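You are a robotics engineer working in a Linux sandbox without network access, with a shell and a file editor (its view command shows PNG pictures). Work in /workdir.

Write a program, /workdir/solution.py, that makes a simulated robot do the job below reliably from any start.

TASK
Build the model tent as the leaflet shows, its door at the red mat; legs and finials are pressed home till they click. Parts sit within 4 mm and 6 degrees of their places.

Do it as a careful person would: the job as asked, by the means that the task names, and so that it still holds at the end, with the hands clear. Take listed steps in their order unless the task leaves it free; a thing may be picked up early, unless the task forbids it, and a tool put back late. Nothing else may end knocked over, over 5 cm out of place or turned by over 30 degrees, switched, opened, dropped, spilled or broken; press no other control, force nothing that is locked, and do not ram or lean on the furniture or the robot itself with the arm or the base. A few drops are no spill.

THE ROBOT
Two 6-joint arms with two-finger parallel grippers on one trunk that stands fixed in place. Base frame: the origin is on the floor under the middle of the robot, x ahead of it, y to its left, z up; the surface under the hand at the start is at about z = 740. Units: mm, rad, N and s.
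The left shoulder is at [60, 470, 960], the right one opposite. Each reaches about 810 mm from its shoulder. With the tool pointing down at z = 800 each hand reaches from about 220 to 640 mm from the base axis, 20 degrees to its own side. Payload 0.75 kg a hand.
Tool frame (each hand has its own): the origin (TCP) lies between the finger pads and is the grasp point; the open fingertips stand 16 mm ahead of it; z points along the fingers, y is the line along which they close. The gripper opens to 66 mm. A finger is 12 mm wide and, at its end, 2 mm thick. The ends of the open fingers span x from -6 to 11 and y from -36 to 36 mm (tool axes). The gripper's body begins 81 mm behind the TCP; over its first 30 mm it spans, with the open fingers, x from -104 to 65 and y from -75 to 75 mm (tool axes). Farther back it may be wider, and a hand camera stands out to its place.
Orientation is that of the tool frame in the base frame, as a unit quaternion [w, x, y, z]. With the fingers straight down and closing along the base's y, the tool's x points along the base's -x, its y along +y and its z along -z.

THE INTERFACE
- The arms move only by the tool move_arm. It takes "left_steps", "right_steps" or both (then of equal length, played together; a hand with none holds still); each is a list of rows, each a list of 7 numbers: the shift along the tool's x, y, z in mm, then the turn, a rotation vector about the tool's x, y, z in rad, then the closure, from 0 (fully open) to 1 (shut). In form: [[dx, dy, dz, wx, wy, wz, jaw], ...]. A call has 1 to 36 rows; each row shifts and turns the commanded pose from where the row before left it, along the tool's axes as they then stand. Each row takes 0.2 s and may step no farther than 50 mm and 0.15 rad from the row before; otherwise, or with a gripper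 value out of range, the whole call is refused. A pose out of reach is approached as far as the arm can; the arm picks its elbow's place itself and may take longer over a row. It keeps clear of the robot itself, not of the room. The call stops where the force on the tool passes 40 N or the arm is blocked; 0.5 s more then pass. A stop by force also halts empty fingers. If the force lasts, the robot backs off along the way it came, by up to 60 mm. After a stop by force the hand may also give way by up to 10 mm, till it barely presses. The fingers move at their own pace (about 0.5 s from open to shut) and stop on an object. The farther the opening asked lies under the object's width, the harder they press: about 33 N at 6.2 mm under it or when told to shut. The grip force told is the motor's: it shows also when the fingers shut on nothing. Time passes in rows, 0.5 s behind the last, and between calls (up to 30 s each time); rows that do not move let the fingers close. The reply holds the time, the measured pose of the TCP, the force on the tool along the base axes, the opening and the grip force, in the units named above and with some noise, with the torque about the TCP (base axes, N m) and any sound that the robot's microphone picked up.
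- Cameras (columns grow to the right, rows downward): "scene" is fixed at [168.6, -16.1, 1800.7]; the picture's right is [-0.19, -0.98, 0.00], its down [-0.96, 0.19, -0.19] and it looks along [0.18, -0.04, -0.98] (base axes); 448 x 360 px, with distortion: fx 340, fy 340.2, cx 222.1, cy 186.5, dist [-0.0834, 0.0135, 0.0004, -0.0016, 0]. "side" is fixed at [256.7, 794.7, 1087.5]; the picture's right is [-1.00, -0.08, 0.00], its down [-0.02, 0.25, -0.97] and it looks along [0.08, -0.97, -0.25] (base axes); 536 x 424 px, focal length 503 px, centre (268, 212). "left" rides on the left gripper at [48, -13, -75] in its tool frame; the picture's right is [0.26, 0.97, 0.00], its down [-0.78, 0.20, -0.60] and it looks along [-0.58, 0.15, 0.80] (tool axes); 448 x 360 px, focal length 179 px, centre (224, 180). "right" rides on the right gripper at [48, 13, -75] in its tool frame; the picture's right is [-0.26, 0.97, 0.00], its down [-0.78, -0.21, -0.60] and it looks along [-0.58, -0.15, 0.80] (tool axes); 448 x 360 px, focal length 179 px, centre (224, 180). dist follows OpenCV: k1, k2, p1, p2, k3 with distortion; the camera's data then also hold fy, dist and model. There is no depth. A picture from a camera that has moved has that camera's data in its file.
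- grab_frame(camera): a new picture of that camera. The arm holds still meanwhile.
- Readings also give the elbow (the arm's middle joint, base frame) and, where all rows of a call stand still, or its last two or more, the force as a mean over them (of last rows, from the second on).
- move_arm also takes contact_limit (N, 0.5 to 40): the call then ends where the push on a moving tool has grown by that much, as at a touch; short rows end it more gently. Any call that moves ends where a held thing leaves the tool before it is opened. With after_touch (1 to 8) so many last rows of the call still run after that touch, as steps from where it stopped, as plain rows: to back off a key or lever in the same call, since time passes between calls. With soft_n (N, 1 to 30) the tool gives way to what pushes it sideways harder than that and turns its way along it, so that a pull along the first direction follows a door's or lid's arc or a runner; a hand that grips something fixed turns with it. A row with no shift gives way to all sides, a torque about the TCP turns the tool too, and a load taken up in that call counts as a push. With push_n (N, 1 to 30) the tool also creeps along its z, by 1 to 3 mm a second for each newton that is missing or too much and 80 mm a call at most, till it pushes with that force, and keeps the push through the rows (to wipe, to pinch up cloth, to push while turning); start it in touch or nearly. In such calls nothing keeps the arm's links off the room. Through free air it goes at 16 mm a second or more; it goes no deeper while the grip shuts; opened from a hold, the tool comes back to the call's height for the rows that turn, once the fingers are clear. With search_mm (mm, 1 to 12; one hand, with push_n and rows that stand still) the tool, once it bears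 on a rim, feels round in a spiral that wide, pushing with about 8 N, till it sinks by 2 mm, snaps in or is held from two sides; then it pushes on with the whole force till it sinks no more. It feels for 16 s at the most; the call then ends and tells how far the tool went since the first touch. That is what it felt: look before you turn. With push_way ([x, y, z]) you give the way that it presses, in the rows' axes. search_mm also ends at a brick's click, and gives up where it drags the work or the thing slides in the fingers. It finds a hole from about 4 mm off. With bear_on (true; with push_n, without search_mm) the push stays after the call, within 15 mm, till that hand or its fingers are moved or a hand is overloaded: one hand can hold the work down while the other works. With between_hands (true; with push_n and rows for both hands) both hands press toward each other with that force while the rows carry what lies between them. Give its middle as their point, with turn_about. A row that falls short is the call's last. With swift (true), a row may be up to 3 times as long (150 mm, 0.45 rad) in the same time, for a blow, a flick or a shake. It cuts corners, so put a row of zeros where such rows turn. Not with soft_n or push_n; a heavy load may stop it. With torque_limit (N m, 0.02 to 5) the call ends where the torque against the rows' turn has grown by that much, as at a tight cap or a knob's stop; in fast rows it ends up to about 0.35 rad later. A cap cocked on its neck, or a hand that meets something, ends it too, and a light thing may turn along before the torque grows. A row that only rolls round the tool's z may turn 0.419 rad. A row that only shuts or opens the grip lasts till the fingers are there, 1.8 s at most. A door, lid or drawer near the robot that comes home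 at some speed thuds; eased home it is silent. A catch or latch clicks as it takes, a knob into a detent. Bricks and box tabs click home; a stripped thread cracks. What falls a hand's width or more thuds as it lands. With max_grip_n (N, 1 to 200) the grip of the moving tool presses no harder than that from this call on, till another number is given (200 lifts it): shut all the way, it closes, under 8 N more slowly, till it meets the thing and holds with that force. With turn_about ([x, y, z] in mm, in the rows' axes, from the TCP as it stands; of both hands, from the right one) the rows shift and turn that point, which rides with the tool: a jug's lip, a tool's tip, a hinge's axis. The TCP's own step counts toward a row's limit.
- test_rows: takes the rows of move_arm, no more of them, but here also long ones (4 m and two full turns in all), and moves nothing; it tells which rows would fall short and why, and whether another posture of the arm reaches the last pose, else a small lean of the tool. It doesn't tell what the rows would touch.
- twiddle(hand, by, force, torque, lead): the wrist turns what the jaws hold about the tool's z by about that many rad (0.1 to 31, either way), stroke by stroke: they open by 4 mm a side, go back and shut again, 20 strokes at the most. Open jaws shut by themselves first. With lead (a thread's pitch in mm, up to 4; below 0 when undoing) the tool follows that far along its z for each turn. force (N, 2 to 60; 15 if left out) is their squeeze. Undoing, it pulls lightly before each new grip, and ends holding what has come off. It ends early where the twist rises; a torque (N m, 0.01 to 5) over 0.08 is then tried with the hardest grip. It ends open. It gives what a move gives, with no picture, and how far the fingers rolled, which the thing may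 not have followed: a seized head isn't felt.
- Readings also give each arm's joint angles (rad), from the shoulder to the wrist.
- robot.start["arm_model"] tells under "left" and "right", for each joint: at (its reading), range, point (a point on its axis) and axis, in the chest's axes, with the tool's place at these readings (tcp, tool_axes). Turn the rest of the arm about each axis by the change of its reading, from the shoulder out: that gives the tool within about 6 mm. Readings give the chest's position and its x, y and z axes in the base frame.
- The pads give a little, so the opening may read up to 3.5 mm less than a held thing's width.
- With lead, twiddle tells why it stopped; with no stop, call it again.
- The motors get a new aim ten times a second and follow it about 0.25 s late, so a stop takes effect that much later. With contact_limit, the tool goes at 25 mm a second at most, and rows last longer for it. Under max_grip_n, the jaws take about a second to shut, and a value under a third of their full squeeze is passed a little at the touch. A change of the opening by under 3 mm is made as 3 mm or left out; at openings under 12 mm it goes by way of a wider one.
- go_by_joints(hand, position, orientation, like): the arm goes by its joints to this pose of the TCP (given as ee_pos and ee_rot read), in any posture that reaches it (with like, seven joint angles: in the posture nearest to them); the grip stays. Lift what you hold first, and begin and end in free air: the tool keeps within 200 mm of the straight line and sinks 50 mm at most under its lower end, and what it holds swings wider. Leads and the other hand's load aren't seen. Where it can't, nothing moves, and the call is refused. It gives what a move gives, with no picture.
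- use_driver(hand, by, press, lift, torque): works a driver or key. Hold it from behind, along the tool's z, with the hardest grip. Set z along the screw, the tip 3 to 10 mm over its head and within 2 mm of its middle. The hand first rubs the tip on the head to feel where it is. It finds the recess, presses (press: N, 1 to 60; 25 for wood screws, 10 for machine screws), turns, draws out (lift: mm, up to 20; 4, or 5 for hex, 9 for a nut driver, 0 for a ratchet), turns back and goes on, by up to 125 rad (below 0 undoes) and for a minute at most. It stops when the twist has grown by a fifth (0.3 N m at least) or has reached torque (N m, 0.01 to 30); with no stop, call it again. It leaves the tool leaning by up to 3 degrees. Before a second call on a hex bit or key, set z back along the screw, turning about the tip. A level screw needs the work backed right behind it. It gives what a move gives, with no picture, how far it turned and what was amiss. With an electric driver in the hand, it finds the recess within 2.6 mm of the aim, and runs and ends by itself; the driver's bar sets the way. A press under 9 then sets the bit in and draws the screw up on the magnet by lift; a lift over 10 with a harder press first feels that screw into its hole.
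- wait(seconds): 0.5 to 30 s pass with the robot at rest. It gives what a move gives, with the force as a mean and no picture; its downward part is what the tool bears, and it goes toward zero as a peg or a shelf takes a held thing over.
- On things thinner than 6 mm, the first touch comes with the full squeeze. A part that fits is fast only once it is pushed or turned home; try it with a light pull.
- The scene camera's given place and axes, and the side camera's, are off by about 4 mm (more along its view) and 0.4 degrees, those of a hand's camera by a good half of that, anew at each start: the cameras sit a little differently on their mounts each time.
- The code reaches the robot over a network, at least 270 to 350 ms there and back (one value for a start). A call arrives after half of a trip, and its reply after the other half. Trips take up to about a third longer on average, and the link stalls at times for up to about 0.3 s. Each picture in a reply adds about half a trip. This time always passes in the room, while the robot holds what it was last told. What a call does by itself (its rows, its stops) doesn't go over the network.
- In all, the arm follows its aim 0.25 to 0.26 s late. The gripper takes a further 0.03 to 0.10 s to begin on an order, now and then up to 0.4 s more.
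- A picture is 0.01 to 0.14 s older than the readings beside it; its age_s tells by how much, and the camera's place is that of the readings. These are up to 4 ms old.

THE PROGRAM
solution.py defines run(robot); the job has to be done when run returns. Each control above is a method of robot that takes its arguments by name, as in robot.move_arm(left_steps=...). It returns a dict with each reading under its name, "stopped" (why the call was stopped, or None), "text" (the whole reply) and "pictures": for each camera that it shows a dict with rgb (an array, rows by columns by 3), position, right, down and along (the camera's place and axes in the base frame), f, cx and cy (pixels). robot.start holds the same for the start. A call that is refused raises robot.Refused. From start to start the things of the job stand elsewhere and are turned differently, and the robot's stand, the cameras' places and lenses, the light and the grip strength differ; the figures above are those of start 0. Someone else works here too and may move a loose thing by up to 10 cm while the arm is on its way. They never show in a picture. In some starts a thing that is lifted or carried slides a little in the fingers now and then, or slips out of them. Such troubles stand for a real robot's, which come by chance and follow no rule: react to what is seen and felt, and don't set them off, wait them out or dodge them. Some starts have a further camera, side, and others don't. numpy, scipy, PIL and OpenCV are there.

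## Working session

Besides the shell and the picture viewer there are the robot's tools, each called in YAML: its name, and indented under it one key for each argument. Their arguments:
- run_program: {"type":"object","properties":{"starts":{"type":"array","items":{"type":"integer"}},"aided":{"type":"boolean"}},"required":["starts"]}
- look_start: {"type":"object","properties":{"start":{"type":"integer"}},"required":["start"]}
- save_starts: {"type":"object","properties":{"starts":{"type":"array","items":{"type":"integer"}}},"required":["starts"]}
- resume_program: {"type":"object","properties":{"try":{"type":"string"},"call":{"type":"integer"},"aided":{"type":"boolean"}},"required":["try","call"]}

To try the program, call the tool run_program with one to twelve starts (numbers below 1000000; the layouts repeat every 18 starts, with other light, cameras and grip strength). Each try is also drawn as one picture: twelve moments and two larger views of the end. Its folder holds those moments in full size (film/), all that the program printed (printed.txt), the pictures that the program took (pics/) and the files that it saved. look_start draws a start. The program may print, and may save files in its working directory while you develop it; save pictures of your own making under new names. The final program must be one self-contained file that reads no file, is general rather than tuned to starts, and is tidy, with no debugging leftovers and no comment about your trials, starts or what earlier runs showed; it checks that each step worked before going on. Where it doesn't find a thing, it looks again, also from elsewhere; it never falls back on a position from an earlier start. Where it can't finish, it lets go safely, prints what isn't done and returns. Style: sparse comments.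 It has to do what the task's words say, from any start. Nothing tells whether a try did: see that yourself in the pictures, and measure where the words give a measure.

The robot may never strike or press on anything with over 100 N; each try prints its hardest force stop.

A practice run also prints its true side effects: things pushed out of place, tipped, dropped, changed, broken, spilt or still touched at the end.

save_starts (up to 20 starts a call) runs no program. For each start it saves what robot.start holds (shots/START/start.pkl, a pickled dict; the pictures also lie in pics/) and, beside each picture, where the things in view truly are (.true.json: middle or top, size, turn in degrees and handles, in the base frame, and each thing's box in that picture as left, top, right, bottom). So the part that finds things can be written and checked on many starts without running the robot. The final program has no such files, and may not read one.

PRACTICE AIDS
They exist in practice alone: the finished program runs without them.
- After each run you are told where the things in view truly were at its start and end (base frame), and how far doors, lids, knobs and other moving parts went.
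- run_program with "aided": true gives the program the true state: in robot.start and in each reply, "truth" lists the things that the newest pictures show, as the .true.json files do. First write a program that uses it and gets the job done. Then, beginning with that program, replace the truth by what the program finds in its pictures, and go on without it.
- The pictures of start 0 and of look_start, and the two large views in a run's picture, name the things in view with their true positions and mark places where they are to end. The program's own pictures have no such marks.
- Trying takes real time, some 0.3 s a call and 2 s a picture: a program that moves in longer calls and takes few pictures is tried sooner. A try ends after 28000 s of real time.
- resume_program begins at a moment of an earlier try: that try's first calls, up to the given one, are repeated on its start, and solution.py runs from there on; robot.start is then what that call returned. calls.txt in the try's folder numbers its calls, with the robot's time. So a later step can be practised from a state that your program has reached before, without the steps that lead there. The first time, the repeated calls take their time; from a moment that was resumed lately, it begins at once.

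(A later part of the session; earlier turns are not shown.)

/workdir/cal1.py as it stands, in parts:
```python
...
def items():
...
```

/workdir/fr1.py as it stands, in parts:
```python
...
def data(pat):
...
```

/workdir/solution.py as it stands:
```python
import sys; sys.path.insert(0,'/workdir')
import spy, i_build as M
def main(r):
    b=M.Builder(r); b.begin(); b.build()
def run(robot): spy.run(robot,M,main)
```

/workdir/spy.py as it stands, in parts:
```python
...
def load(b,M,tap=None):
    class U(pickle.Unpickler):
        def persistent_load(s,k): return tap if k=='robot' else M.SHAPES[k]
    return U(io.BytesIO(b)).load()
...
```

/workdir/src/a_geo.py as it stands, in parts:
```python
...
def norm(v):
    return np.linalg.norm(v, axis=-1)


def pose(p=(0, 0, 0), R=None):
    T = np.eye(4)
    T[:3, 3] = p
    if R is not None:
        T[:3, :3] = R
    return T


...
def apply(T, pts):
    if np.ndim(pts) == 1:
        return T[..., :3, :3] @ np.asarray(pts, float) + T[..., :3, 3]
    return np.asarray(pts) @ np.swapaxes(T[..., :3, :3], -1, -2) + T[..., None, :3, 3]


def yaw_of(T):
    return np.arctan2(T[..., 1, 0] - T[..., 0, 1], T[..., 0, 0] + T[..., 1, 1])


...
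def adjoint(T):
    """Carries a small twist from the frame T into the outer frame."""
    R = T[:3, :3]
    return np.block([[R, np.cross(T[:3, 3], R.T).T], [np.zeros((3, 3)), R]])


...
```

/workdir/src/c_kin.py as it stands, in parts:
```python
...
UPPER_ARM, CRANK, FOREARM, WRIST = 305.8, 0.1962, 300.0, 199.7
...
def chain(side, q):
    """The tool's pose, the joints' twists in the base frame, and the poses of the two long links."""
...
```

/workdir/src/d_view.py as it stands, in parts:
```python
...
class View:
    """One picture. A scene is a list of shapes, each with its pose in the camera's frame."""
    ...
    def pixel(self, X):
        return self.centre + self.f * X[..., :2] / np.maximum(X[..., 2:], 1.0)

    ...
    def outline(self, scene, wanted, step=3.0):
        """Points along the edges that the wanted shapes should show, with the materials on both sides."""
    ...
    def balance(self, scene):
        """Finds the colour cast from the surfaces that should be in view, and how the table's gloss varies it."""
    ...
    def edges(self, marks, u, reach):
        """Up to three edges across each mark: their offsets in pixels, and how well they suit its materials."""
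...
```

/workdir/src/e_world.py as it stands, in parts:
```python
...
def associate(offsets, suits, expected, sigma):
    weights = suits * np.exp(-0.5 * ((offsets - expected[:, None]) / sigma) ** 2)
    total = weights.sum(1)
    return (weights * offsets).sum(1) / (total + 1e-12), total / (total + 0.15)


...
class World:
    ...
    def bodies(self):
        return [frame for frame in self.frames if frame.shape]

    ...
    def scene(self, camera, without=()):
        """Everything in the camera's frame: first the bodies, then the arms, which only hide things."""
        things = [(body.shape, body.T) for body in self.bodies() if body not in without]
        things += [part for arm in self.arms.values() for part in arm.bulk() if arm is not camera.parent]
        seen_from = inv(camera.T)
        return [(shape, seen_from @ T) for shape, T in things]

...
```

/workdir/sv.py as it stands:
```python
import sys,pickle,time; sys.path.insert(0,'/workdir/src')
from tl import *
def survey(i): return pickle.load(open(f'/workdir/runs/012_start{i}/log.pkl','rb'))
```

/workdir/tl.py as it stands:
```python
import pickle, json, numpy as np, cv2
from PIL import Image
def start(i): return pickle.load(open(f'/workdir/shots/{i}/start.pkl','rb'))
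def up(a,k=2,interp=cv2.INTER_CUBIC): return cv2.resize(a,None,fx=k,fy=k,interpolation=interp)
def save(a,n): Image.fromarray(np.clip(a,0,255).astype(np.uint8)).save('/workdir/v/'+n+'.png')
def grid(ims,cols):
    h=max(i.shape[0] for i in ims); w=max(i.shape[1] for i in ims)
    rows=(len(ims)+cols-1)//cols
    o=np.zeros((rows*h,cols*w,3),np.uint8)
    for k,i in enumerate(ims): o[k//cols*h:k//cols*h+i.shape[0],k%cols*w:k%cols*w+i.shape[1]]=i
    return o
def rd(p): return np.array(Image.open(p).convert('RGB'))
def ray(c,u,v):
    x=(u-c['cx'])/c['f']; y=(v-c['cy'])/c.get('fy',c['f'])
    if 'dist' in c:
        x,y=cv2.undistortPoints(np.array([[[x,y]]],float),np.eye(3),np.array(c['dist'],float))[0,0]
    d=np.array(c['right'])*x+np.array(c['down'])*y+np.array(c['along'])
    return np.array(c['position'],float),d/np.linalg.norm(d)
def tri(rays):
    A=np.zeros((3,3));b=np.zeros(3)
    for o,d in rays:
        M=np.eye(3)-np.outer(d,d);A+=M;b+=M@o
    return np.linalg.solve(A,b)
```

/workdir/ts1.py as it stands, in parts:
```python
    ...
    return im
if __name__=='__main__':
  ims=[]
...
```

```bash
cd /workdir; cat > fr2.py <<'E'
from fr1 import *
D=data('runs/01[345]*/moves.pkl'); print(len(D))
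for d in D:
    if d['dq'][1]<-0.002 : print(d['run'][:3],d['run'][-2:],d['side'][0],d['n'],'dq1 %.0f e1 %.0f e0 %.0f'%(d['dq'][1]*1000,d['e'][1]*1000,d['e0'][1]*1000),'q1 %.2f q2 %.2f'%(d['q'][1],d['q'][2]),'tau %.1f'%d['tau'][1],'| dq2 %.0f e2 %.0f'%(d['dq'][2]*1000,d['e'][2]*1000))
E
python fr2.py | sort -k12 -n | awk 'NR%1==0' | cut -c1-100 | head -90
```

```text
184
015 14 l 223 dq1 -123 e1 -31 e0 -3 q1 0.18 q2 2.33 tau -1.4 | dq2 -12 e2 -9
015 14 l 249 dq1 -96 e1 -35 e0 -1 q1 0.19 q2 2.13 tau -1.1 | dq2 -26 e2 -8
015 14 r 173 dq1 -80 e1 -38 e0 -7 q1 0.27 q2 1.88 tau -1.1 | dq2 -33 e2 -6
015 14 r 120 dq1 -86 e1 -37 e0 -2 q1 0.30 q2 1.98 tau -1.2 | dq2 -19 e2 -4
015 14 r 193 dq1 -76 e1 -41 e0 -8 q1 0.37 q2 1.79 tau -1.9 | dq2 -21 e2 -7
015 14 l 43 dq1 -61 e1 -40 e0 -40 q1 0.41 q2 1.69 tau -1.6 | dq2 -28 e2 -14
015 14 r 279 dq1 -91 e1 -42 e0 -8 q1 0.47 q2 1.88 tau -1.1 | dq2 -2 e2 -5
015 13 r 141 dq1 -56 e1 -46 e0 -44 q1 0.49 q2 1.51 tau -1.3 | dq2 -46 e2 -10
015 14 l 302 dq1 -60 e1 -43 e0 -4 q1 0.50 q2 1.65 tau -2.0 | dq2 -23 e2 -10
015 14 r 16 dq1 -55 e1 -43 e0 -39 q1 0.50 q2 1.57 tau -1.6 | dq2 -33 e2 -10
014 13 l 14 dq1 -51 e1 -43 e0 -4 q1 0.52 q2 1.52 tau -1.5 | dq2 -32 e2 -13
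014 13 r 90 dq1 -158 e1 -41 e0 1 q1 0.53 q2 1.04 tau -1.2 | dq2 -328 e2 -12
015 13 l 14 dq1 -52 e1 -42 e0 -6 q1 0.53 q2 1.52 tau -1.3 | dq2 -28 e2 -16
015 13 r 138 dq1 -4 e1 -46 e0 -8 q1 0.55 q2 1.55 tau -0.0 | dq2 3 e2 4
015 14 r 100 dq1 -46 e1 -48 e0 -7 q1 0.56 q2 1.42 tau -1.9 | dq2 -39 e2 -3
015 14 r 111 dq1 -50 e1 -50 e0 11 q1 0.56 q2 1.37 tau -1.8 | dq2 -48 e2 -0
015 14 r 145 dq1 -57 e1 -50 e0 -7 q1 0.56 q2 1.40 tau -1.3 | dq2 -31 e2 2
015 14 l 65 dq1 -45 e1 -49 e0 -9 q1 0.58 q2 1.37 tau -2.0 | dq2 -45 e2 -8
015 13 r 43 dq1 -39 e1 -50 e0 -37 q1 0.59 q2 1.38 tau -1.6 | dq2 -39 e2 -10
015 13 l 68 dq1 -42 e1 -44 e0 -3 q1 0.62 q2 1.30 tau -1.8 | dq2 -33 e2 -15
015 14 l 77 dq1 -19 e1 -42 e0 -2 q1 0.63 q2 1.29 tau -0.8 | dq2 -2 e2 -21
015 14 l 74 dq1 -13 e1 -47 e0 -1 q1 0.64 q2 1.27 tau -1.6 | dq2 -20 e2 -9
014 13 r 42 dq1 -36 e1 -49 e0 -8 q1 0.66 q2 1.26 tau -1.7 | dq2 -39 e2 -15
015 13 l 81 dq1 -75 e1 -42 e0 -2 q1 0.66 q2 1.18 tau -1.2 | dq2 -62 e2 -21
015 13 r 107 dq1 -15 e1 -14 e0 -12 q1 0.66 q2 1.16 tau -1.5 | dq2 -203 e2 -20
015 13 r 116 dq1 -54 e1 -43 e0 -6 q1 0.66 q2 1.29 tau -1.6 | dq2 -20 e2 -27
015 14 l 88 dq1 -23 e1 -49 e0 -7 q1 0.66 q2 1.19 tau -1.3 | dq2 -138 e2 -8
015 13 r 95 dq1 -37 e1 -51 e0 -41 q1 0.68 q2 1.21 tau -2.2 | dq2 -44 e2 -10
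015 13 r 154 dq1 -32 e1 -52 e0 -6 q1 0.71 q2 1.14 tau -1.6 | dq2 -45 e2 -4
015 14 r 184 dq1 -29 e1 -54 e0 -4 q1 0.71 q2 1.17 tau -1.5 | dq2 -38 e2 -0
014 13 r 75 dq1 -40 e1 -49 e0 -46 q1 0.74 q2 1.09 tau -1.6 | dq2 -35 e2 -19
015 14 r 160 dq1 -36 e1 -54 e0 -3 q1 0.77 q2 1.04 tau -1.6 | dq2 -37 e2 -1
015 14 r 343 dq1 -20 e1 -55 e0 -4 q1 0.77 q2 1.36 tau -1.4 | dq2 -5 e2 -5
015 14 r 346 dq1 -27 e1 -53 e0 -8 q1 0.77 q2 1.36 tau -1.5 | dq2 3 e2 8
015 14 r 349 dq1 -22 e1 -54 e0 -5 q1 0.77 q2 1.36 tau -1.8 | dq2 -4 e2 -4
015 14 l 263 dq1 -10 e1 -46 e0 -11 q1 0.78 q2 0.87 tau -1.6 | dq2 -65 e2 -18
015 13 r 56 dq1 -57 e1 -52 e0 -9 q1 0.80 q2 0.94 tau -1.9 | dq2 -79 e2 -15
015 14 l 312 dq1 -3 e1 -51 e0 -56 q1 0.82 q2 0.80 tau 0.5 | dq2 23 e2 9
015 14 l 309 dq1 -3 e1 -55 e0 -52 q1 0.83 q2 0.74 tau -0.3 | dq2 11 e2 3
015 14 l 311 dq1 -3 e1 -56 e0 -55 q1 0.83 q2 0.78 tau -0.0 | dq2 40 e2 8
015 14 r 27 dq1 -57 e1 -54 e0 -10 q1 0.85 q2 0.91 tau -1.5 | dq2 -74 e2 -7
014 13 r 62 dq1 -36 e1 -52 e0 -11 q1 0.86 q2 1.03 tau -1.5 | dq2 -17 e2 -13
015 13 l 29 dq1 -48 e1 -56 e0 -7 q1 0.88 q2 0.84 tau -1.4 | dq2 -86 e2 -4
015 14 l 239 dq1 -9 e1 -55 e0 -8 q1 0.88 q2 0.84 tau -1.5 | dq2 -52 e2 -9
015 14 l 56 dq1 -49 e1 -49 e0 -6 q1 0.89 q2 0.80 tau -1.2 | dq2 -89 e2 -17
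014 13 l 28 dq1 -38 e1 -50 e0 -6 q1 0.92 q2 0.95 tau -1.7 | dq2 -13 e2 -17
015 13 r 124 dq1 -2 e1 -50 e0 -60 q1 0.93 q2 0.81 tau 0.1 | dq2 29 e2 6
015 13 r 120 dq1 -127 e1 -59 e0 -22 q1 0.94 q2 0.78 tau -0.2 | dq2 288 e2 6
015 13 r 122 dq1 -3 e1 -60 e0 -59 q1 0.94 q2 0.79 tau 0.5 | dq2 8 e2 9
015 14 r 200 dq1 -2 e1 -66 e0 -26 q1 0.96 q2 0.75 tau 0.4 | dq2 24 e2 28
015 14 r 202 dq1 -5 e1 -65 e0 -66 q1 0.96 q2 0.77 tau 0.5 | dq2 16 e2 22
015 14 r 136 dq1 -30 e1 -65 e0 -17 q1 1.05 q2 0.64 tau -2.2 | dq2 -54 e2 12
015 14 r 327 dq1 -10 e1 -50 e0 -56 q1 1.14 q2 0.62 tau 1.2 | dq2 17 e2 -3
015 14 r 334 dq1 -42 e1 -60 e0 -24 q1 1.14 q2 0.60 tau -2.0 | dq2 -7 e2 -2
```

```bash
cd /workdir; cat > fr2.py <<'E'
from fr1 import *
import sys
D=data(sys.argv[1] if len(sys.argv)>1 else 'runs/01[345]*/moves.pkl'); print(len(D))
def feats(d):
    q=d['q']; T=d['T']; rad=np.array([np.cos(q[0]),np.sin(q[0]),0])
    return np.array([1,np.sin(q[1]+CRANK),np.sin(q[1]+q[2])-0.9,T[:3,2]@rad])
for j in range(6):
    for s in(-1,1):
        S=[d for d in D if d['dq'][j]*s>0.004 and abs(d['dq'][j])<0.3]
        X=np.array([feats(d) for d in S]); y=np.array([d['e'][j]*1000 for d in S])
        w=np.ones(len(y))
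        for _ in range(10):
            c=np.linalg.lstsq(X*w[:,None],y*w,rcond=None)[0]; r=y-X@c; w=1/np.sqrt(1+(r/3)**2)
        g={}
        for d,x in zip(S,r): g.setdefault(d['run'][:3]+d['run'][-2:]+d['side'][0],[]).append(x)
        print(j,s,len(S),c,'mad %.1f (raw %.1f)'%(np.median(abs(r))*1.48,np.median(abs(y-np.median(y)))*1.48),{k:round(float(np.median(v)),1) for k,v in g.items()})
print()
for d in D:
    if d['run']=='015_start14' and d['side']=='right' and 100<d['n']<215: print(d['n'],'dq',(d['dq']*1000).round().astype(int),'e',(d['e']*1000).round().astype(int),'tau',d['tau'].round(2))
E
python fr2.py
```

```text
184
0 -1 14 [ 14.6 -22.9  35.4  12. ] mad 1.5 (raw 3.6) {'01313l': -87.2, '01413l': -2.8, '01413r': 0.2, '01513l': -0.2, '01513r': 0.5, '01514r': 0.9, '01514l': -0.5}
0 1 13 [ 15.  -12.6 -33.1   4.3] mad 1.1 (raw 1.5) {'01413r': -0.5, '01513r': 0.4, '01514l': -0.2, '01514r': 1.5}
1 -1 48 [-19.9 -37.9  -7.8  -4.7] mad 3.1 (raw 7.9) {'01413l': 3.5, '01413r': 2.1, '01513l': 3.2, '01513r': -1.5, '01514r': -0.9, '01514l': 1.4}
1 1 89 [  6.  -17.5  -0.5  -1.8] mad 3.1 (raw 4.3) {'01413l': 4.1, '01413r': 2.5, '01513l': 0.9, '01513r': 0.9, '01514r': -2.0, '01514l': 0.4}
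2 -1 55 [  0.9 -14.8  24.   12.8] mad 8.3 (raw 7.7) {'01413l': -7.7, '01413r': -4.2, '01513l': -6.0, '01513r': -1.4, '01514r': 6.9, '01514l': -0.1}
2 1 95 [ 15.  -19.   18.3  18.4] mad 6.1 (raw 7.2) {'01413l': -6.4, '01413r': -3.6, '01513l': -0.9, '01513r': 0.8, '01514r': 6.0, '01514l': -1.9}
3 -1 51 [ 4.6 -8.7  4.5  6.5] mad 3.3 (raw 4.4) {'01413l': -1.3, '01413r': 0.5, '01513l': -1.6, '01513r': 1.9, '01514r': 1.2, '01514l': -1.8}
3 1 45 [ -8.4  17.4 -51.5   3.5] mad 4.2 (raw 4.8) {'01413l': 1.3, '01413r': -1.4, '01513l': -4.4, '01513r': 1.0, '01514r': 0.6, '01514l': -1.4}
4 -1 111 [-1.2 -4.5 -8.4  1.3] mad 5.1 (raw 5.7) {'01413l': 2.7, '01413r': 2.9, '01513l': -1.3, '01513r': 1.7, '01514r': -5.7, '01514l': 0.6}
4 1 54 [ -2.9   4.2 -16.2  -5.6] mad 6.4 (raw 6.8) {'01413l': 3.1, '01413r': 6.2, '01513l': 5.1, '01513r': 0.8, '01514r': -4.3, '01514l': 0.9}
5 -1 57 [  5.4 -10.5  21.3  -8.2] mad 4.0 (raw 5.1) {'01413l': -3.3, '01413r': 1.6, '01513l': -0.8, '01513r': -1.6, '01514r': 0.5, '01514l': -0.9}
5 1 65 [-1.7  4.4 -3.6 -0.5] mad 4.3 (raw 4.3) {'01413l': -3.8, '01413r': 0.8, '01513l': -3.5, '01513r': -1.2, '01514r': 1.1, '01514l': -0.0}

104 dq [ -3  13  16   6 -23  -3] e [-1 -6  5  2 -3 -4] tau [0.1 0.9 0.8 0.1 0.1 0. ]
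106 dq [  1  25  12 -13 -33  -2] e [ -1  -8  12   6 -12  -3] tau [ 0.3  1.3  1.2  0.1  0.3 -0. ]
107 dq [  2  21  11   9 -30   0] e [  3  -9  14   8 -14  -4] tau [ 0.4  1.2  1.   0.2  0.2 -0. ]
111 dq [  0 -50 -48  -4 105   7] e [ -1 -50   0  -1  -8   5] tau [-0.3 -1.8 -1.4 -0.1 -0.2 -0. ]
115 dq [ -1  48  30  56 -53 -75] e [ -6  -1   9  14  -5 -15] tau [ 0.1  0.9  1.3 -0.3  0.2  0. ]
117 dq [  0  52  15  48 -45 -68] e [ -6   2   4  15   0 -18] tau [-0.1  0.6  0.6 -0.1 -0.1  0.1]
120 dq [ -1 -86 -19 -85  65 112] e [ -2 -37  -4   9  -1   1] tau [-0.2 -1.2 -0.9  0.2  0.1  0. ]
125 dq [ -26  112 -198  -24   84   42] e [ -1 -22  13   6 -14  -5] tau [-0.6 -1.2 -2.6  0.3 -2.5 -0. ]
127 dq [  3   0   8   3 -10 -10] e [  4 -57  23  13 -17 -12] tau [ 1.   0.6  2.1 -0.1  2.3  0. ]
129 dq [ 1 -2  6  2 -5 -4] e [  4 -58  27  11 -22 -13] tau [-0.2  0.   0.6 -0.1  0.7 -0. ]
136 dq [ -2 -30 -54 -21  84  58] e [ -1 -65  12   6 -16  -6] tau [-0.3 -2.2 -1.5  0.2 -0.5  0. ]
140 dq [  1  26  37  -1 -67  -7] e [  6  -6   9   3 -11  -1] tau [ 0.2  1.1  1.1  0.1  0.2 -0. ]
142 dq [  2  37  16   2 -52  -2] e [ 5 -5  6  3 -7  1] tau [ 0.1  1.1  1.   0.1  0.2 -0. ]
145 dq [  2 -57 -31  -3  88   7] e [  3 -50   2   3 -11   0] tau [-0.5 -1.2 -0.8 -0.2  0.1  0. ]
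149 dq [ 24  63 -80   0  17  12] e [ 5 -9 -8  1 -5  8] tau [ 0.6 -1.4 -2.8  0.2 -1.8  0.1]
151 dq [ -4  11 -16   7   9   5] e [  1 -14   2   3 -13   5] tau [ 0.3 -1.3 -2.8  0.  -1.9  0. ]
153 dq [ 1  1  1 -2 -9  2] e [  8 -57  18  -3 -18   4] tau [-0.4  0.2  2.  -0.1  1.7 -0. ]
155 dq [  3   6  31  -7 -40   5] e [  6 -10   7   0  -9   2] tau [ 0.7  1.3  1.1  0.2  0.3 -0. ]
156 dq [  1  17  12  -3 -29   0] e [  4 -10  11   3 -11   1] tau [0.2 1.3 1.3 0.1 0.5 0. ]
160 dq [ -2 -36 -37   7  70 -17] e [  1 -54  -1   1  -7   4] tau [ 0.1 -1.6 -1.2  0.  -0.3  0. ]
164 dq [ -1  50  28   6 -68  -6] e [ 1 -3  9  5 -9 -1] tau [-0.1  1.   0.9 -0.   0.1 -0. ]
166 dq [  4  50  20   5 -56  -3] e [  4  -5   6   5 -15  -4] tau [ 0.2  0.7  0.1  0.1 -0.2  0. ]
168 dq [-5  2 -3 -5 -2 -4] e [  2  -6  -5   2 -13   1] tau [-0.2 -0.6 -1.9 -0.  -1.1  0. ]
170 dq [ 4  1 -1  1 -3  7] e [ 5 -6 -5  7 -5  3] tau [ 0.   0.  -0.9  0.1 -0.7  0. ]
173 dq [  1 -80 -33  -5  99  12] e [  2 -38  -6  -1  -4   4] tau [ 0.2 -1.1 -0.9  0.   0.  -0.1]
177 dq [-33  49 -52  -3   5 -32] e [  2 -14  -2  -2  -5  -3] tau [-0.1 -1.1 -2.5 -0.  -1.6 -0.1]
179 dq [ -1  18  25  -2 -47  -7] e [  3 -13   8   0  -8   1] tau [ 0.1  1.2  1.4 -0.1  0.6 -0.1]
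180 dq [  2  16   8   0 -25   2] e [  6 -12  13   6 -14   4] tau [-0.1  1.6  1.2  0.   0.2  0. ]
184 dq [  0 -29 -38   0  76   4] e [  1 -54   0   0  -9   4] tau [-0.4 -1.5 -1.1 -0.1 -0.1  0. ]
188 dq [ -2  44  20  32 -40 -44] e [ -4  -8  14  13 -14 -11] tau [ 0.1  0.9  0.8 -0.1  0.1  0. ]
190 dq [ -1  44  17  28 -54 -43] e [ -4  -8  15  14 -12 -11] tau [ 0.2  1.3  1.3 -0.2  0.3  0. ]
193 dq [  0 -76 -21 -48  72  70] e [ -2 -41  -7   4   3   0] tau [-0.3 -1.9 -1.7  0.2 -0.3 -0. ]
198 dq [ 15 132 -67 -14 -68  40] e [  8 -26  20 -14 -26  16] tau [ 1.4 -0.7 -1.9  0.1 -1.9 -0. ]
200 dq [  3  -2  24 -14 -23  14] e [  6 -66  28  -8 -17  12] tau [-0.8  0.4  2.5  0.   2.5  0. ]
202 dq [ 0 -5 16 -2 -8  6] e [  6 -65  22  -9 -15  12] tau [-0.9  0.5  2.6  0.   2.5 -0. ]
```

```bash
cd /workdir; grep -n "go_by_joints" runs/015_start14/calls.txt | cut -c1-120; grep -n "go_by_joints" runs/015_start13/calls.txt runs/014*/calls.txt| cut -c1-120; cat > fr3.py <<'E'
from fr1 import *
import sys
for run in sorted(glob.glob(sys.argv[1] if len(sys.argv)>1 else 'runs/01[45]*')):
  D0=data(run+'/moves.pkl'); jumps=[int(re.match(r'\D*(\d+)',l).group(1)) for l in open(run+'/calls.txt') if 'go_by_joints' in l]
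  for side in('left','right'):
    D=[d for d in D0 if d['side']==side and d['n']<(jumps+[9999])[2]]
    rows=[];y=[];jj=[]
    for d in D:
        q=d['q']; T,J,_=chain(side,q); Ji=inv(J)@adjoint(pose(T[:3,3]*0+[400,0,900]))*[1,1,1,1e-3,1e-3,1e-3]*1000
        g1=np.sin(q[1]+CRANK)-0.7
        for j in range(6):
            if abs(d['dq'][j])>(0.006 if j else 0.002) and abs(d['dq']).max()<0.12:
                s=np.sign(d['dq'][j]); r=np.zeros(20); r[:6]=-Ji[j]; r[6+j]=1; r[12+j]=s
                if j==1: r[18]=g1; r[19]=g1*s
                rows.append(r); y.append(d['e'][j]*1000); jj.append(j)
    X=np.array(rows); y=np.array(y); jj=np.array(jj)
    for name,pa in(('noA',100),('A',.2)):
        P=np.diag(np.r_[[pa]*6,[3,.01,.01,3,.3,3],[.01]*8]); w=np.ones(len(y))
        for _ in range(10):
            c=np.linalg.lstsq(np.vstack([X*w[:,None],P]),np.r_[y*w,np.zeros(20)],rcond=None)[0]; r=y-X@c; w=1/np.sqrt(1+(r/2)**2)
        print(run[-11:],side[0],name,len(D),'a',c[:6],'mid',c[6:12],'half',c[12:18],c[18:],'res',np.array([np.sqrt(np.mean(r[jj==j]**2)) for j in range(6)]))
E
python fr3.py
```

```text
1:1 2.6 s go_by_joints
2:2 5.2 s go_by_joints
211:211 461.4 s go_by_joints
runs/015_start13/calls.txt:1:1 2.6 s go_by_joints
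runs/015_start13/calls.txt:2:2 5.3 s go_by_joints
runs/015_start13/calls.txt:131:131 299.4 s go_by_joints
runs/014_start13/calls.txt:1:1 2.6 s go_by_joints
runs/014_start13/calls.txt:2:2 5.3 s go_by_joints
014_start13 l noA 11 a [ 0. -0.  0.  0.  0. -0.] mid [ -0.  -22.8 -10.5   0.    0.6  -0.1] half [ 4.5 21.4  6.7  3.1  2.1  4.6] [-27.9   2.8] res [0.5 2.7 4.7 4.4 4.1 6.4]
014_start13 l A 11 a [ 1.   2.5  0.3  5.9  3.5 -1.3] mid [  0.  -25.8  -9.2   0.    8.7   0.1] half [-0.3 20.5  5.1  0.3  2.8 -1.3] [-13.3  11.3] res [0.6 2.  4.  3.8 3.1 4. ]
014_start13 r noA 17 a [ 0. -0. -0.  0.  0.  0.] mid [  0.1 -25.2  -8.1  -0.    0.6   0. ] half [ 1.7 22.5  6.   0.7  2.7  0.9] [-26.8  -6.4] res [1.1 1.5 4.8 1.7 4.2 1.8]
014_start13 r A 17 a [ 2.6  2.5  0.   7.4 -6.7  0.5] mid [ -0.  -18.6 -22.3   0.   -2.8  -0.1] half [ 1.5 23.5  8.   0.5  2.6  1.9] [ -9.5 -17.7] res [1.8 1.2 4.1 0.5 3.5 1.6]
015_start13 l noA 15 a [ 0.  0.  0.  0. -0. -0.] mid [ -0.  -24.2  -7.2  -0.2   0.   -0.2] half [ 1.3 19.2  8.   1.5  5.  -1.4] [-26.9  -1.3] res [1.1 2.2 4.6 3.8 4.2 2.9]
015_start13 l A 15 a [-1.3  2.9  2.1  3.4  1.4 -0.4] mid [  0.  -35.8   4.8  -0.1   2.6  -0.2] half [-0.2 19.2  8.2  1.3  5.  -0.4] [-35.9  -4.9] res [0.6 2.4 5.5 2.7 4.7 2.2]
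015_start13 r noA 21 a [ 0.  0.  0. -0. -0. -0.] mid [ -0.1 -27.3  -3.9   0.4  -1.3  -0.2] half [ 0.7 22.6  6.7  2.9  2.6  4.1] [-18.  -10.6] res [1.6 3.8 7.2 3.4 6.3 4.6]
015_start13 r A 21 a [ 1.5  1.5 -6.2 -4.5  5.  -3.7] mid [  0.   -9.3 -17.7   0.2  -0.1   0.3] half [ 0.5 22.8  7.4  4.1  2.5  2.5] [-14.9 -17.9] res [1.9 2.8 5.6 3.  5.3 5. ]
015_start14 l noA 20 a [ 0. -0.  0. -0.  0. -0.] mid [  0.  -25.8  -6.3   0.2   0.   -0.1] half [ 3.3 19.   5.1  4.   2.8  0.4] [-22.8  14.8] res [1.1 3.1 3.  2.3 4.2 3.8]
015_start14 l A 20 a [-0.1 -3.8  2.6 -6.9 -2.9  1.4] mid [ -0.  -21.7 -20.4   0.    2.9  -0. ] half [-1.  19.3  4.6  4.4  1.2 -4.9] [-20.4  14.4] res [1.2 3.1 3.1 1.7 4.3 7.8]
015_start14 r noA 45 a [ 0.  0.  0. -0.  0.  0.] mid [  0.9 -28.8   3.4   0.5  -8.9   0.2] half [ 3.4 21.2  5.1  1.7  1.4  2. ] [-37.3  18.4] res [2.2 2.4 6.9 7.5 5.2 6.9]
015_start14 r A 45 a [ 2.  -0.2  0.4 -3.3  2.8 -1.5] mid [  0.  -23.9  -8.3   0.3   1.9   0.9] half [ 2.9 20.7  5.5  3.2  1.3  2.5] [-22.2  14.3] res [1.4 2.3 4.7 3.1 4.3 3.5]
```

```bash
cd /workdir; cat ts1.py | head -40; cat > ov.py <<'E'
"""ov.py RUN n1 n2 ... [-k kind] : overlays of the fitted model on the pictures"""
import sys,pickle,glob; sys.path.insert(0,'src')
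import spy, numpy as np, cv2, importlib
M=importlib.import_module([f[4:-3] for f in sorted(glob.glob('src/?_*.py'))][-1])
from tl import *
def snaps(run):
    f=open(glob.glob(f'runs/{run}*')[0]+'/snaps.pkl','rb')
    while True:
        try: yield pickle.load(f)
        except EOFError: return
def overlay(w,cam,pic,k=2,kinds=None):
    v=M.View(pic); v.T=cam.T; sc=w.scene(cam); v.balance(sc); B=w.bodies()
    m=v.outline(sc,[i for i,b in enumerate(B) if kinds is None or b.kind in kinds]); u=v.pixel(m['X']); im=up(v.rgb.astype(np.uint8),k).copy()
    if len(u):
        o,s=v.edges(m,u,3); off,wt=M.associate(o,s,np.zeros(len(u)),0.7)
        for p,x in zip((u+.5)*k,wt): cv2.circle(im,(int(p[0]),int(p[1])),1,(0,255,0) if x>.5 else (255,0,255),-1)
    return im
if __name__=='__main__':
    a=sys.argv[2:]; opt={x.split('=')[0]:x.split('=')[1] for x in a if '=' in x}; ns=[int(x) for x in a if '=' not in x]; ims=[]; k=int(opt.get('k',2))
    for n,before,after,pics,truth in snaps(sys.argv[1]):
        if n in ns:
            ns.remove(n); w,cam=spy.load(before if opt.get('before') else after,M); im=overlay(w,cam,pics[0],k,opt['kinds'].replace('_',' ').split(',') if 'kinds' in opt else None)
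            if 'crop' in opt: x0,y0,x1,y1=[int(x)*k for x in opt['crop'].split(',')]; im=im[y0:y1,x0:x1].copy()
            cv2.putText(im,str(n),(5,20),0,.7,(255,255,0),2); ims.append(im)
    save(grid(ims,int(opt.get('cols',2))),'a')
E
rm -f v/*; python ov.py 015_start14 118 121 126 134 crop=60,40,448,360
```

```text
from sv import *
from f_arm import *
from feas import truth_poses
np.set_printoptions(precision=1,suppress=True,linewidth=200)
LYING=pose((0,0,8.2),rot([0,86*DEG,0]))@pose((0,0,-13.5))
KITS={'leaflet':[], 'base':[], 'roof':[],
 'wall holder':[(k,flat(0,y,10)) for k,y in zip(('end wall','end wall','door wall','window wall'),WALL_PLACES)],
 'gable holder':[('gable frame',flat(0,25.5*s,10,np.pi/2)) for s in BOTH],
 'leg holder':[('leg',flat(x,0,10)) for x in LEG_PLACES],'ridge pole':[],'finial':[]}
class Fake:
    def __init__(s,st): s.start=st
def draw(view,scene,k=2,col=(255,0,255)):
    im=up(np.clip(view.rgb,0,255).astype(np.uint8),k)
    m=view.outline(scene,range(len(scene)),2)
    for u in view.pixel(m['X']): cv2.circle(im,tuple(((u+.5)*k-.5).round().astype(int)),0,col,-1)
    return im
if __name__=='__main__':
  ims=[]
  for i in map(int,sys.argv[1:]):
    s,o=survey(i); w=World(); arms=[Arm(w,Fake(s),x) for x in SHOULDER]
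    c,r,q=o[0]
    for a in arms: a.arrive(q[a.side])
    t0=time.time(); v=View(r['pictures'][c]); tr=truth_poses(r['truth']); C=inv(v.T)
    scene=[(sh,C@T) for a in arms for sh,T in a.bulk()]
    v.balance(scene); print('\n',i,end=' ')
    for kind in list(KITS)+['finial']:
        t0=time.time()
        gain=v.evidence(scene); group=[(SHAPES[kind],LYING if kind=='finial' else pose())]+[(SHAPES[k],T) for k,T in KITS[kind]]
        per=2*np.pi if kind in('base','wall holder','finial') else np.pi
        T,m=v.search(gain,group,(440,0),600); t1=time.time()
        T=T@group[0][1]
        e=[(norm(apply(P,SHAPES[kind].middle)-apply(T,SHAPES[kind].middle)),wrap(np.arctan2(*(P[1::-1,2 if kind=='finial' else 0]))-np.arctan2(*T[1::-1,2 if kind=='finial' else 0]),per)/DEG) for n,P in tr if n==kind]
        print(kind[:4],round(m,2),np.array(min(e)).round().astype(int) if e else T[:2,3].round(),end=' ')
        scene+=[(group[0][0],C@T)]+[(sh,C@T@L) for sh,L in group[1:]]
    ims.append(draw(v,scene))
  save(grid(ims,2),'a')
```

View /workdir/v/a.png

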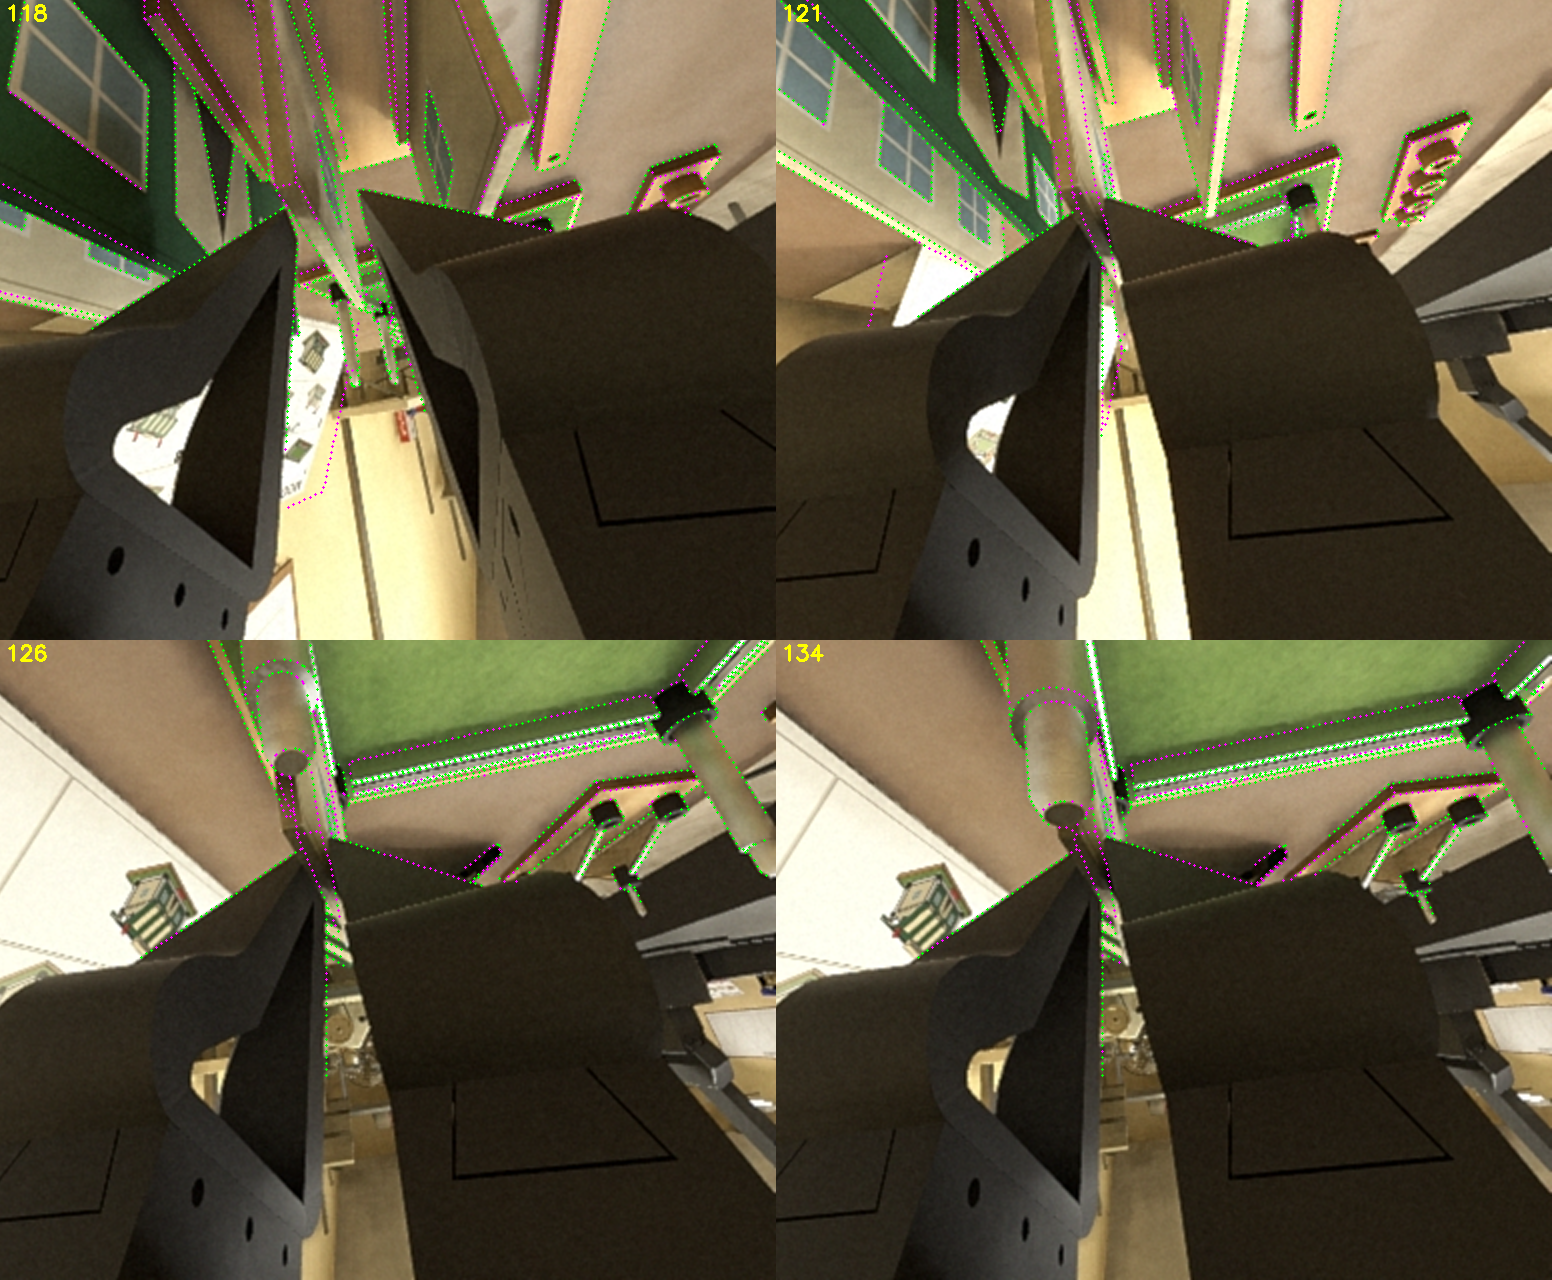

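```bash
cd /workdir; ls -l --time-style=full-iso runs/015_start1[34]/{log.txt,solution.py,state_5.pkl} runs/012_start{18,22,26}/log.pkl| cut -c30-; cat feas.py | head -60; time python feas3.py | cut -c1-135
```

```text
200 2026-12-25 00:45:13.269580111 +0000 runs/012_start18/log.pkl
207 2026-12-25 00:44:43.749578866 +0000 runs/012_start22/log.pkl
203 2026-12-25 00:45:35.211920594 +0000 runs/012_start26/log.pkl
713 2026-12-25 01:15:51.137657630 +0000 runs/015_start13/log.txt
159 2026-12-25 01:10:17.205516978 +0000 runs/015_start13/solution.py
188 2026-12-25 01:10:29.724140762 +0000 runs/015_start13/state_5.pkl
099 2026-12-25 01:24:20.235401519 +0000 runs/015_start14/log.txt
159 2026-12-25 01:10:16.063526721 +0000 runs/015_start14/solution.py
188 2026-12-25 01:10:28.759538512 +0000 runs/015_start14/state_5.pkl
import sys,time,json,glob,pickle; sys.path.insert(0,'src')
from c_kin import *
np.set_printoptions(precision=1,suppress=True,linewidth=200)
NM={'model base':'base','tent leg':'leg','striped roof':'roof'}
def truth_poses(things):
    sc=[]
    for x in things:
        n=NM.get(x['name'],x['name']); c=x['centre']; a=np.radians(x['yaw'])
        if 'holder' in n: continue
        if n=='finial': P=pose(c,rot([0,0,a])@rot([0,np.radians(x['tilt']),0]))@pose((0,0,-13.5))
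        else: P=flat(c[0],c[1],x['foot_top_z'][0],a)
        sc.append([n,P])
    for hn,kinds,da in (('leg holder',('leg',),0),('gable holder',('gable frame',),np.pi/2),('wall holder',('end wall','door wall','window wall'),0)):
        L=[P for n,P in sc if n in kinds]
        if L: c=np.mean([P[:3,3] for P in L],0); sc.append([hn,flat(c[0],c[1],740,yaw_of(L[0])+da)])
    return sc
def layout(i):
    T={}
    for f in glob.glob(f'/workdir/shots/{i}/pics/*.true.json'):
        for x in json.load(open(f))['things']: T[(x['name'],tuple(x['centre']))]=x
    return truth_poses(T.values())
PINCH=np.array([3,0,8.])
def grip(point,az,tilt,flip):
    a=about_z(az); closing=a[:,1]*flip; approach=a@[np.sin(tilt),0,-np.cos(tilt)]
    return tool_pose(point,closing,approach)@pose(-PINCH)
def grips(kind):
    o=[]
    R={'leg':(74,[0],55),'end wall':(74,[-30,-15,0,15,30],55),'door wall':(74,[-60,-40,-20,0,20,40,60],55),'window wall':(74,[-60,-40,-20,0,20,40,60],55),'gable frame':(43,[0],55),'ridge pole':(9,[-50,-25,0,25,50],50),'roof':(70,[-15,0,15],50),'finial':(10,[0],100)}[kind]
    azs={'leg':range(0,360,15),'finial':range(0,360,15),'gable frame':[*range(45,136,15),*range(225,316,15)]}.get(kind,[0,180])
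    for x in R[1]:
        for az in azs:
            for t in range(0,R[2]+1,5):
                for f in BOTH: o.append(grip((x,0,R[0]),az*DEG,t*DEG,f))
    return np.array(o)
SLOTS=[('leg',flat(90*a,60*b,15)) for a in BOTH for b in BOTH]+[('end wall',flat(90*a,0,15,np.pi/2)) for a in BOTH]+[('window wall',flat(0,60,15)),('door wall',flat(0,-60,15))]+[('gable frame',flat(90*a,0,101)) for a in BOTH]+[('ridge pole',flat(0,0,150.6)),('roof',flat(0,0,104.5))]+[('finial',flat(90*a,0,165)) for a in BOTH]
def variants(kind): return flat(0,0,0,np.arange(0,360,15 if kind in('leg','finial') else 180)*DEG)
G={k:grips(k) for k,_ in SLOTS}
SK={k:hand_skin(w+14) for k,w in {'leg':12,'end wall':4,'door wall':4,'window wall':4,'gable frame':16,'ridge pole':16,'roof':24,'finial':16}.items()}
B0=flat(400,0,740)
PLACE=[]
for i,(k,P) in enumerate(SLOTS):
    rel=Relief([(SHAPES['base'],B0)]+[(SHAPES[a],B0@b) for a,b in SLOTS[:i]])
    H=P@G[k]; ok=rel.clearance(B0@H,SK[k])>2; PLACE.append((H,ok)); 
    if __name__=='__main__': print(k,ok.sum(),len(ok))
def picks(sc,m=15):
    out=[]
    for j,(k,P) in enumerate(sc):
        if k not in G: continue
        rel=Relief([(SHAPES[a],b) for n,(a,b) in enumerate(sc) if n!=j]); H=P@G[k]; d={}
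        for s in SHOULDER:
            ok=(spare(s,H)>m)&(spare(s,shifted(H,UP*35))>5)
            if k=='finial': ok&=abs(H[:,2,1])<.13
            if ok.any(): ok[ok]=rel.clearance(H[ok],SK[k])>(-1 if k in('finial','ridge pole') else 2)
            d[s]=ok
        out.append((k,d))
    return out
if __name__=='__main__':
    for i in range(18):
        sc=layout(i); print(i,[(k[:4],int(d['left'].sum()),int(d['right'].sum())) for k,d in picks(sc)])
 0 now 11111111101111 | all one  38/ 12 either   6/  2 ends   6/  2 longs+  38/ 12 walls   6/  2 top  51/  2 | nosmall one  38/ 12 eith
 1 now 11110111111111 | all one    -    either   1/  2 ends  21/ 22 longs+   1/  2 walls    -    top   1/  2 | nosmall one  44/ 12 eith
 2 now 11110101110111 | all one  65/  3 either   5/  3 ends   5/  7 longs+  32/ 13 walls  65/  3 top  18/  3 | nosmall one  65/  3 eith
 3 now 11111011111111 | all one  34/ 12 either   3/  2 ends   3/ 22 longs+   3/  2 walls  34/ 12 top   3/  2 | nosmall one  34/ 12 eith
 4 now 11111101100111 | all one  30/ 38 either   4/  2 ends   4/  2 longs+  30/ 38 walls  11/ 28 top  61/ 18 | nosmall one  30/ 38 eith
 5 now 11111111011011 | all one  60/  3 either   9/  3 ends   9/  3 longs+  60/  3 walls   9/  3 top  60/  3 | nosmall one  60/  3 eith
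 6 now 11111110111111 | all one  36/  6 either   7/  4 ends   7/  4 longs+  22/  6 walls  36/  6 top   7/  4 | nosmall one  36/  6 eith
 7 now 11110111111101 | all one  60/  6 either   6/  4 ends   6/ 26 longs+  17/  4 walls  60/  6 top   6/  6 | nosmall one  60/  6 eith
 8 now 01110111011011 | all one    -    either  28/ 30 ends  28/ 30 longs+  85/ 10 walls  43/ 90 top  88/  0 | nosmall one    -    eith
 9 now 11111011111111 | all one   5/  8 either   5/  2 ends   5/  8 longs+   5/  2 walls   5/  8 top   5/  2 | nosmall one   5/  8 eith
10 now 11111011111111 | all one  29/ 12 either   3/  2 ends  18/ 12 longs+   3/  2 walls  29/ 12 top   3/  2 | nosmall one  29/ 12 eith
11 now 11110111111111 | all one  13/ 11 either   8/  1 ends  13/ 11 longs+   8/  1 walls  13/ 11 top   8/  1 | nosmall one  13/ 11 eith
12 now 11111111101011 | all one  35/  2 either   7/  2 ends   7/  2 longs+  35/  2 walls   7/  2 top  35/  2 | nosmall one  35/  2 eith
13 now 11111111111111 | all one   4/  4 either   4/  4 ends   4/  4 longs+   4/  4 walls   4/  4 top   4/  4 | nosmall one   4/  4 eith
14 now 11111111111111 | all one   4/  4 either   4/  4 ends   4/  4 longs+   4/  4 walls   4/  4 top   4/  4 | nosmall one   4/  4 eith
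15 now 11111111101011 | all one    -    either   8/  2 ends   8/  2 longs+    -    walls   8/  2 top    -    | nosmall one    -    eith
16 now 11111101111111 | all one  37/  1 either   6/  1 ends   6/  1 longs+   6/ 11 walls  37/  1 top   6/  1 | nosmall one  37/  1 eith
17 now 01111000010110 | all one    -    either  37/  3 ends  38/ 27 longs+    -    walls    -    top  89/  3 | nosmall one    -    eith
real	0m8.550s
user	0m7.827s
sys	0m0.908s
```

```bash
cd /workdir; cat > ih.py <<'E'
from ov import *
np.set_printoptions(precision=1,suppress=True,linewidth=200)
for n,before,after,pics,truth in snaps(sys.argv[1]):
    if int(sys.argv[2])<=n<=int(sys.argv[3]):
        w,cam=spy.load(after,M); arm=cam.parent
        if arm is None or arm.held is None: continue
        p=arm.held; t=min([t for t in truth if spy.NM.get(t['name'],t['name'])==p.kind],key=lambda t:M.norm(np.array(t['centre'])-M.apply(p.T,p.shape.middle)))
        b=[x for x in w.bodies() if x.kind=='base'][0]; tb=[t for t in truth if t['name']=='model base']
        L=p.local
        print(n,p.kind,'local',L[:3,3],'normal in tool',L[:3,1]/M.DEG*[1,M.DEG,1],'pitch',round(np.arctan2(L[0,2],-L[2,2])/M.DEG,1),'yaw est %.1f true %s'%(M.yaw_of(p.T)/M.DEG,t['yaw']),'base %.1f %s'%(M.yaw_of(b.T)/M.DEG,tb[0]['yaw'] if tb else ''),'sd',np.sqrt(np.diag(w.cov[p.at,p.at]))*[1,1,1,57,57,57])
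E
python ih.py 015_start14 118 210; python - <<'E'
import sys; sys.argv=['x']; 
from ov import *
for n,b,a,p,t in snaps('015_start14'):
    if n==126: print(t[:3]); break
E
```

```text
121 end wall local [31.5  1.  78.2] normal in tool [ 3.8 -1.  -1.1] pitch -35.1 yaw est -103.7 true -100.0 base -174.3 -174.0 sd [1.9 0.3 1.1 0.3 1.2 0.3]
124 end wall local [31.5  1.  78.2] normal in tool [ 3.8 -1.  -1.1] pitch -35.1 yaw est -83.9 true -80.0 base -174.3 -174.0 sd [1.9 0.3 1.1 0.3 1.2 0.3]
126 end wall local [31.5  1.  78.2] normal in tool [ 3.8 -1.  -1.1] pitch -35.1 yaw est -84.5 true -81.0 base -174.3 -174.0 sd [1.9 0.3 1.1 0.3 1.2 0.3]
128 end wall local [31.5  1.  78.2] normal in tool [ 3.8 -1.  -1.1] pitch -35.1 yaw est -84.2 true -80.0 base -174.3 -174.0 sd [1.9 0.3 1.1 0.3 1.2 0.3]
130 end wall local [31.5  1.1 78.1] normal in tool [ 3.8 -1.  -1. ] pitch -35.2 yaw est -84.2 true -80.0 base -174.3 -174.0 sd [1.8 0.3 1.  0.2 1.1 0.3]
134 end wall local [31.5  1.1 78.1] normal in tool [ 3.9 -1.  -1. ] pitch -35.2 yaw est -84.8 true -81.0 base -174.3 -174.0 sd [1.8 0.3 1.  0.2 1.1 0.3]
146 window wall local [ 8.1  0.  81.4] normal in tool [-0.2 -1.   0.1] pitch -4.6 yaw est -99.0 true -99.0 base -174.3 -174.0 sd [1.8 0.3 1.  0.2 1.5 0.3]
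148 window wall local [ 8.   0.  81.7] normal in tool [-0.2 -1.   0.1] pitch -4.3 yaw est -174.5 true -174.0 base -174.3 -174.0 sd [1.2 0.2 0.9 0.2 1.2 0.2]
150 window wall local [ 7.9  0.1 82. ] normal in tool [-0.1 -1.   0.2] pitch -4.1 yaw est -173.9 true -174.0 base -174.3 -174.0 sd [1.  0.2 0.9 0.1 1.1 0.2]
152 window wall local [ 7.9  0.1 82. ] normal in tool [-0.1 -1.   0.2] pitch -4.1 yaw est -174.5 true -174.0 base -174.3 -174.0 sd [1.  0.2 0.9 0.1 1.  0.2]
154 window wall local [ 8.  0. 82.] normal in tool [-0.1 -1.   0.2] pitch -4.2 yaw est -174.4 true -174.0 base -174.3 -174.0 sd [0.9 0.2 0.8 0.1 0.9 0.2]
158 window wall local [ 8.1  0.1 81.9] normal in tool [-0.1 -1.   0.2] pitch -4.3 yaw est -174.2 true -174.0 base -174.3 -174.0 sd [0.8 0.2 0.8 0.1 0.9 0.2]
174 end wall local [ 8.8  0.2 81.7] normal in tool [-0.2 -1.   0.2] pitch -4.2 yaw est -99.3 true -99.0 base -174.4 -174.0 sd [0.5 0.3 1.  0.2 0.4 0.3]
176 end wall local [ 8.9  0.2 81.5] normal in tool [-0.1 -1.   0.2] pitch -4.3 yaw est -84.5 true -84.0 base -174.3 -174.0 sd [0.4 0.2 0.9 0.2 0.3 0.2]
178 end wall local [ 8.9  0.1 81.6] normal in tool [-0.1 -1.   0.2] pitch -4.3 yaw est -84.5 true -84.0 base -174.3 -174.0 sd [0.4 0.2 0.9 0.1 0.3 0.2]
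182 end wall local [ 8.8  0.1 81.7] normal in tool [-0.1 -1.   0.2] pitch -4.2 yaw est -84.3 true -84.0 base -174.3 -174.0 sd [0.3 0.2 0.8 0.1 0.3 0.2]
194 door wall local [15.8  0.3 84.1] normal in tool [-0.1 -1.   0.3] pitch -24.8 yaw est -99.8 true -100.0 base -174.3 -174.0 sd [1.3 0.2 0.9 0.2 0.8 0.3]
197 door wall local [15.9  0.2 84.5] normal in tool [-0.1 -1.   0.3] pitch -24.8 yaw est -174.4 true -174.0 base -174.3 -174.0 sd [0.9 0.2 0.7 0.2 0.6 0.2]
199 door wall local [16.   0.2 84.7] normal in tool [-0.1 -1.   0.3] pitch -24.8 yaw est -174.1 true -174.0 base -174.3 -174.0 sd [0.8 0.2 0.7 0.1 0.5 0.2]
201 door wall local [16.2  0.2 84.9] normal in tool [-0.1 -1.   0.4] pitch -24.9 yaw est -174.1 true -174.0 base -174.3 -174.0 sd [0.7 0.2 0.6 0.1 0.4 0.2]
203 door wall local [16.3  0.2 84.9] normal in tool [-0.1 -1.   0.4] pitch -25.0 yaw est -174.2 true -174.0 base -174.3 -174.0 sd [0.6 0.2 0.6 0.1 0.4 0.2]
207 door wall local [16.3  0.1 85. ] normal in tool [-0.1 -1.   0.3] pitch -25.0 yaw est -174.9 true -174.0 base -174.3 -174.0 sd [0.6 0.2 0.5 0.1 0.4 0.2]
[{'name': 'model base', 'centre': [432.0, -8.0, 757.0], 'size': [240.0, 180.0, 35.0], 'yaw': -174.0, 'tilt': 0, 'foot_top_z': [740.0, 775.0]}, {'name': 'end wall', 'centre': [416.0, -286.0, 791.0], 'size': [96.0, 4.0, 82.0], 'yaw': -99.0, 'tilt': 0, 'foot_top_z': [750.0, 832.0]}, {'name': 'end wall', 'centre': [522.0, -4.0, 820.0], 'size': [96.0, 4.0, 82.0], 'yaw': -81.0, 'tilt': 1, 'foot_top_z': [779.0, 861.0]}]
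```

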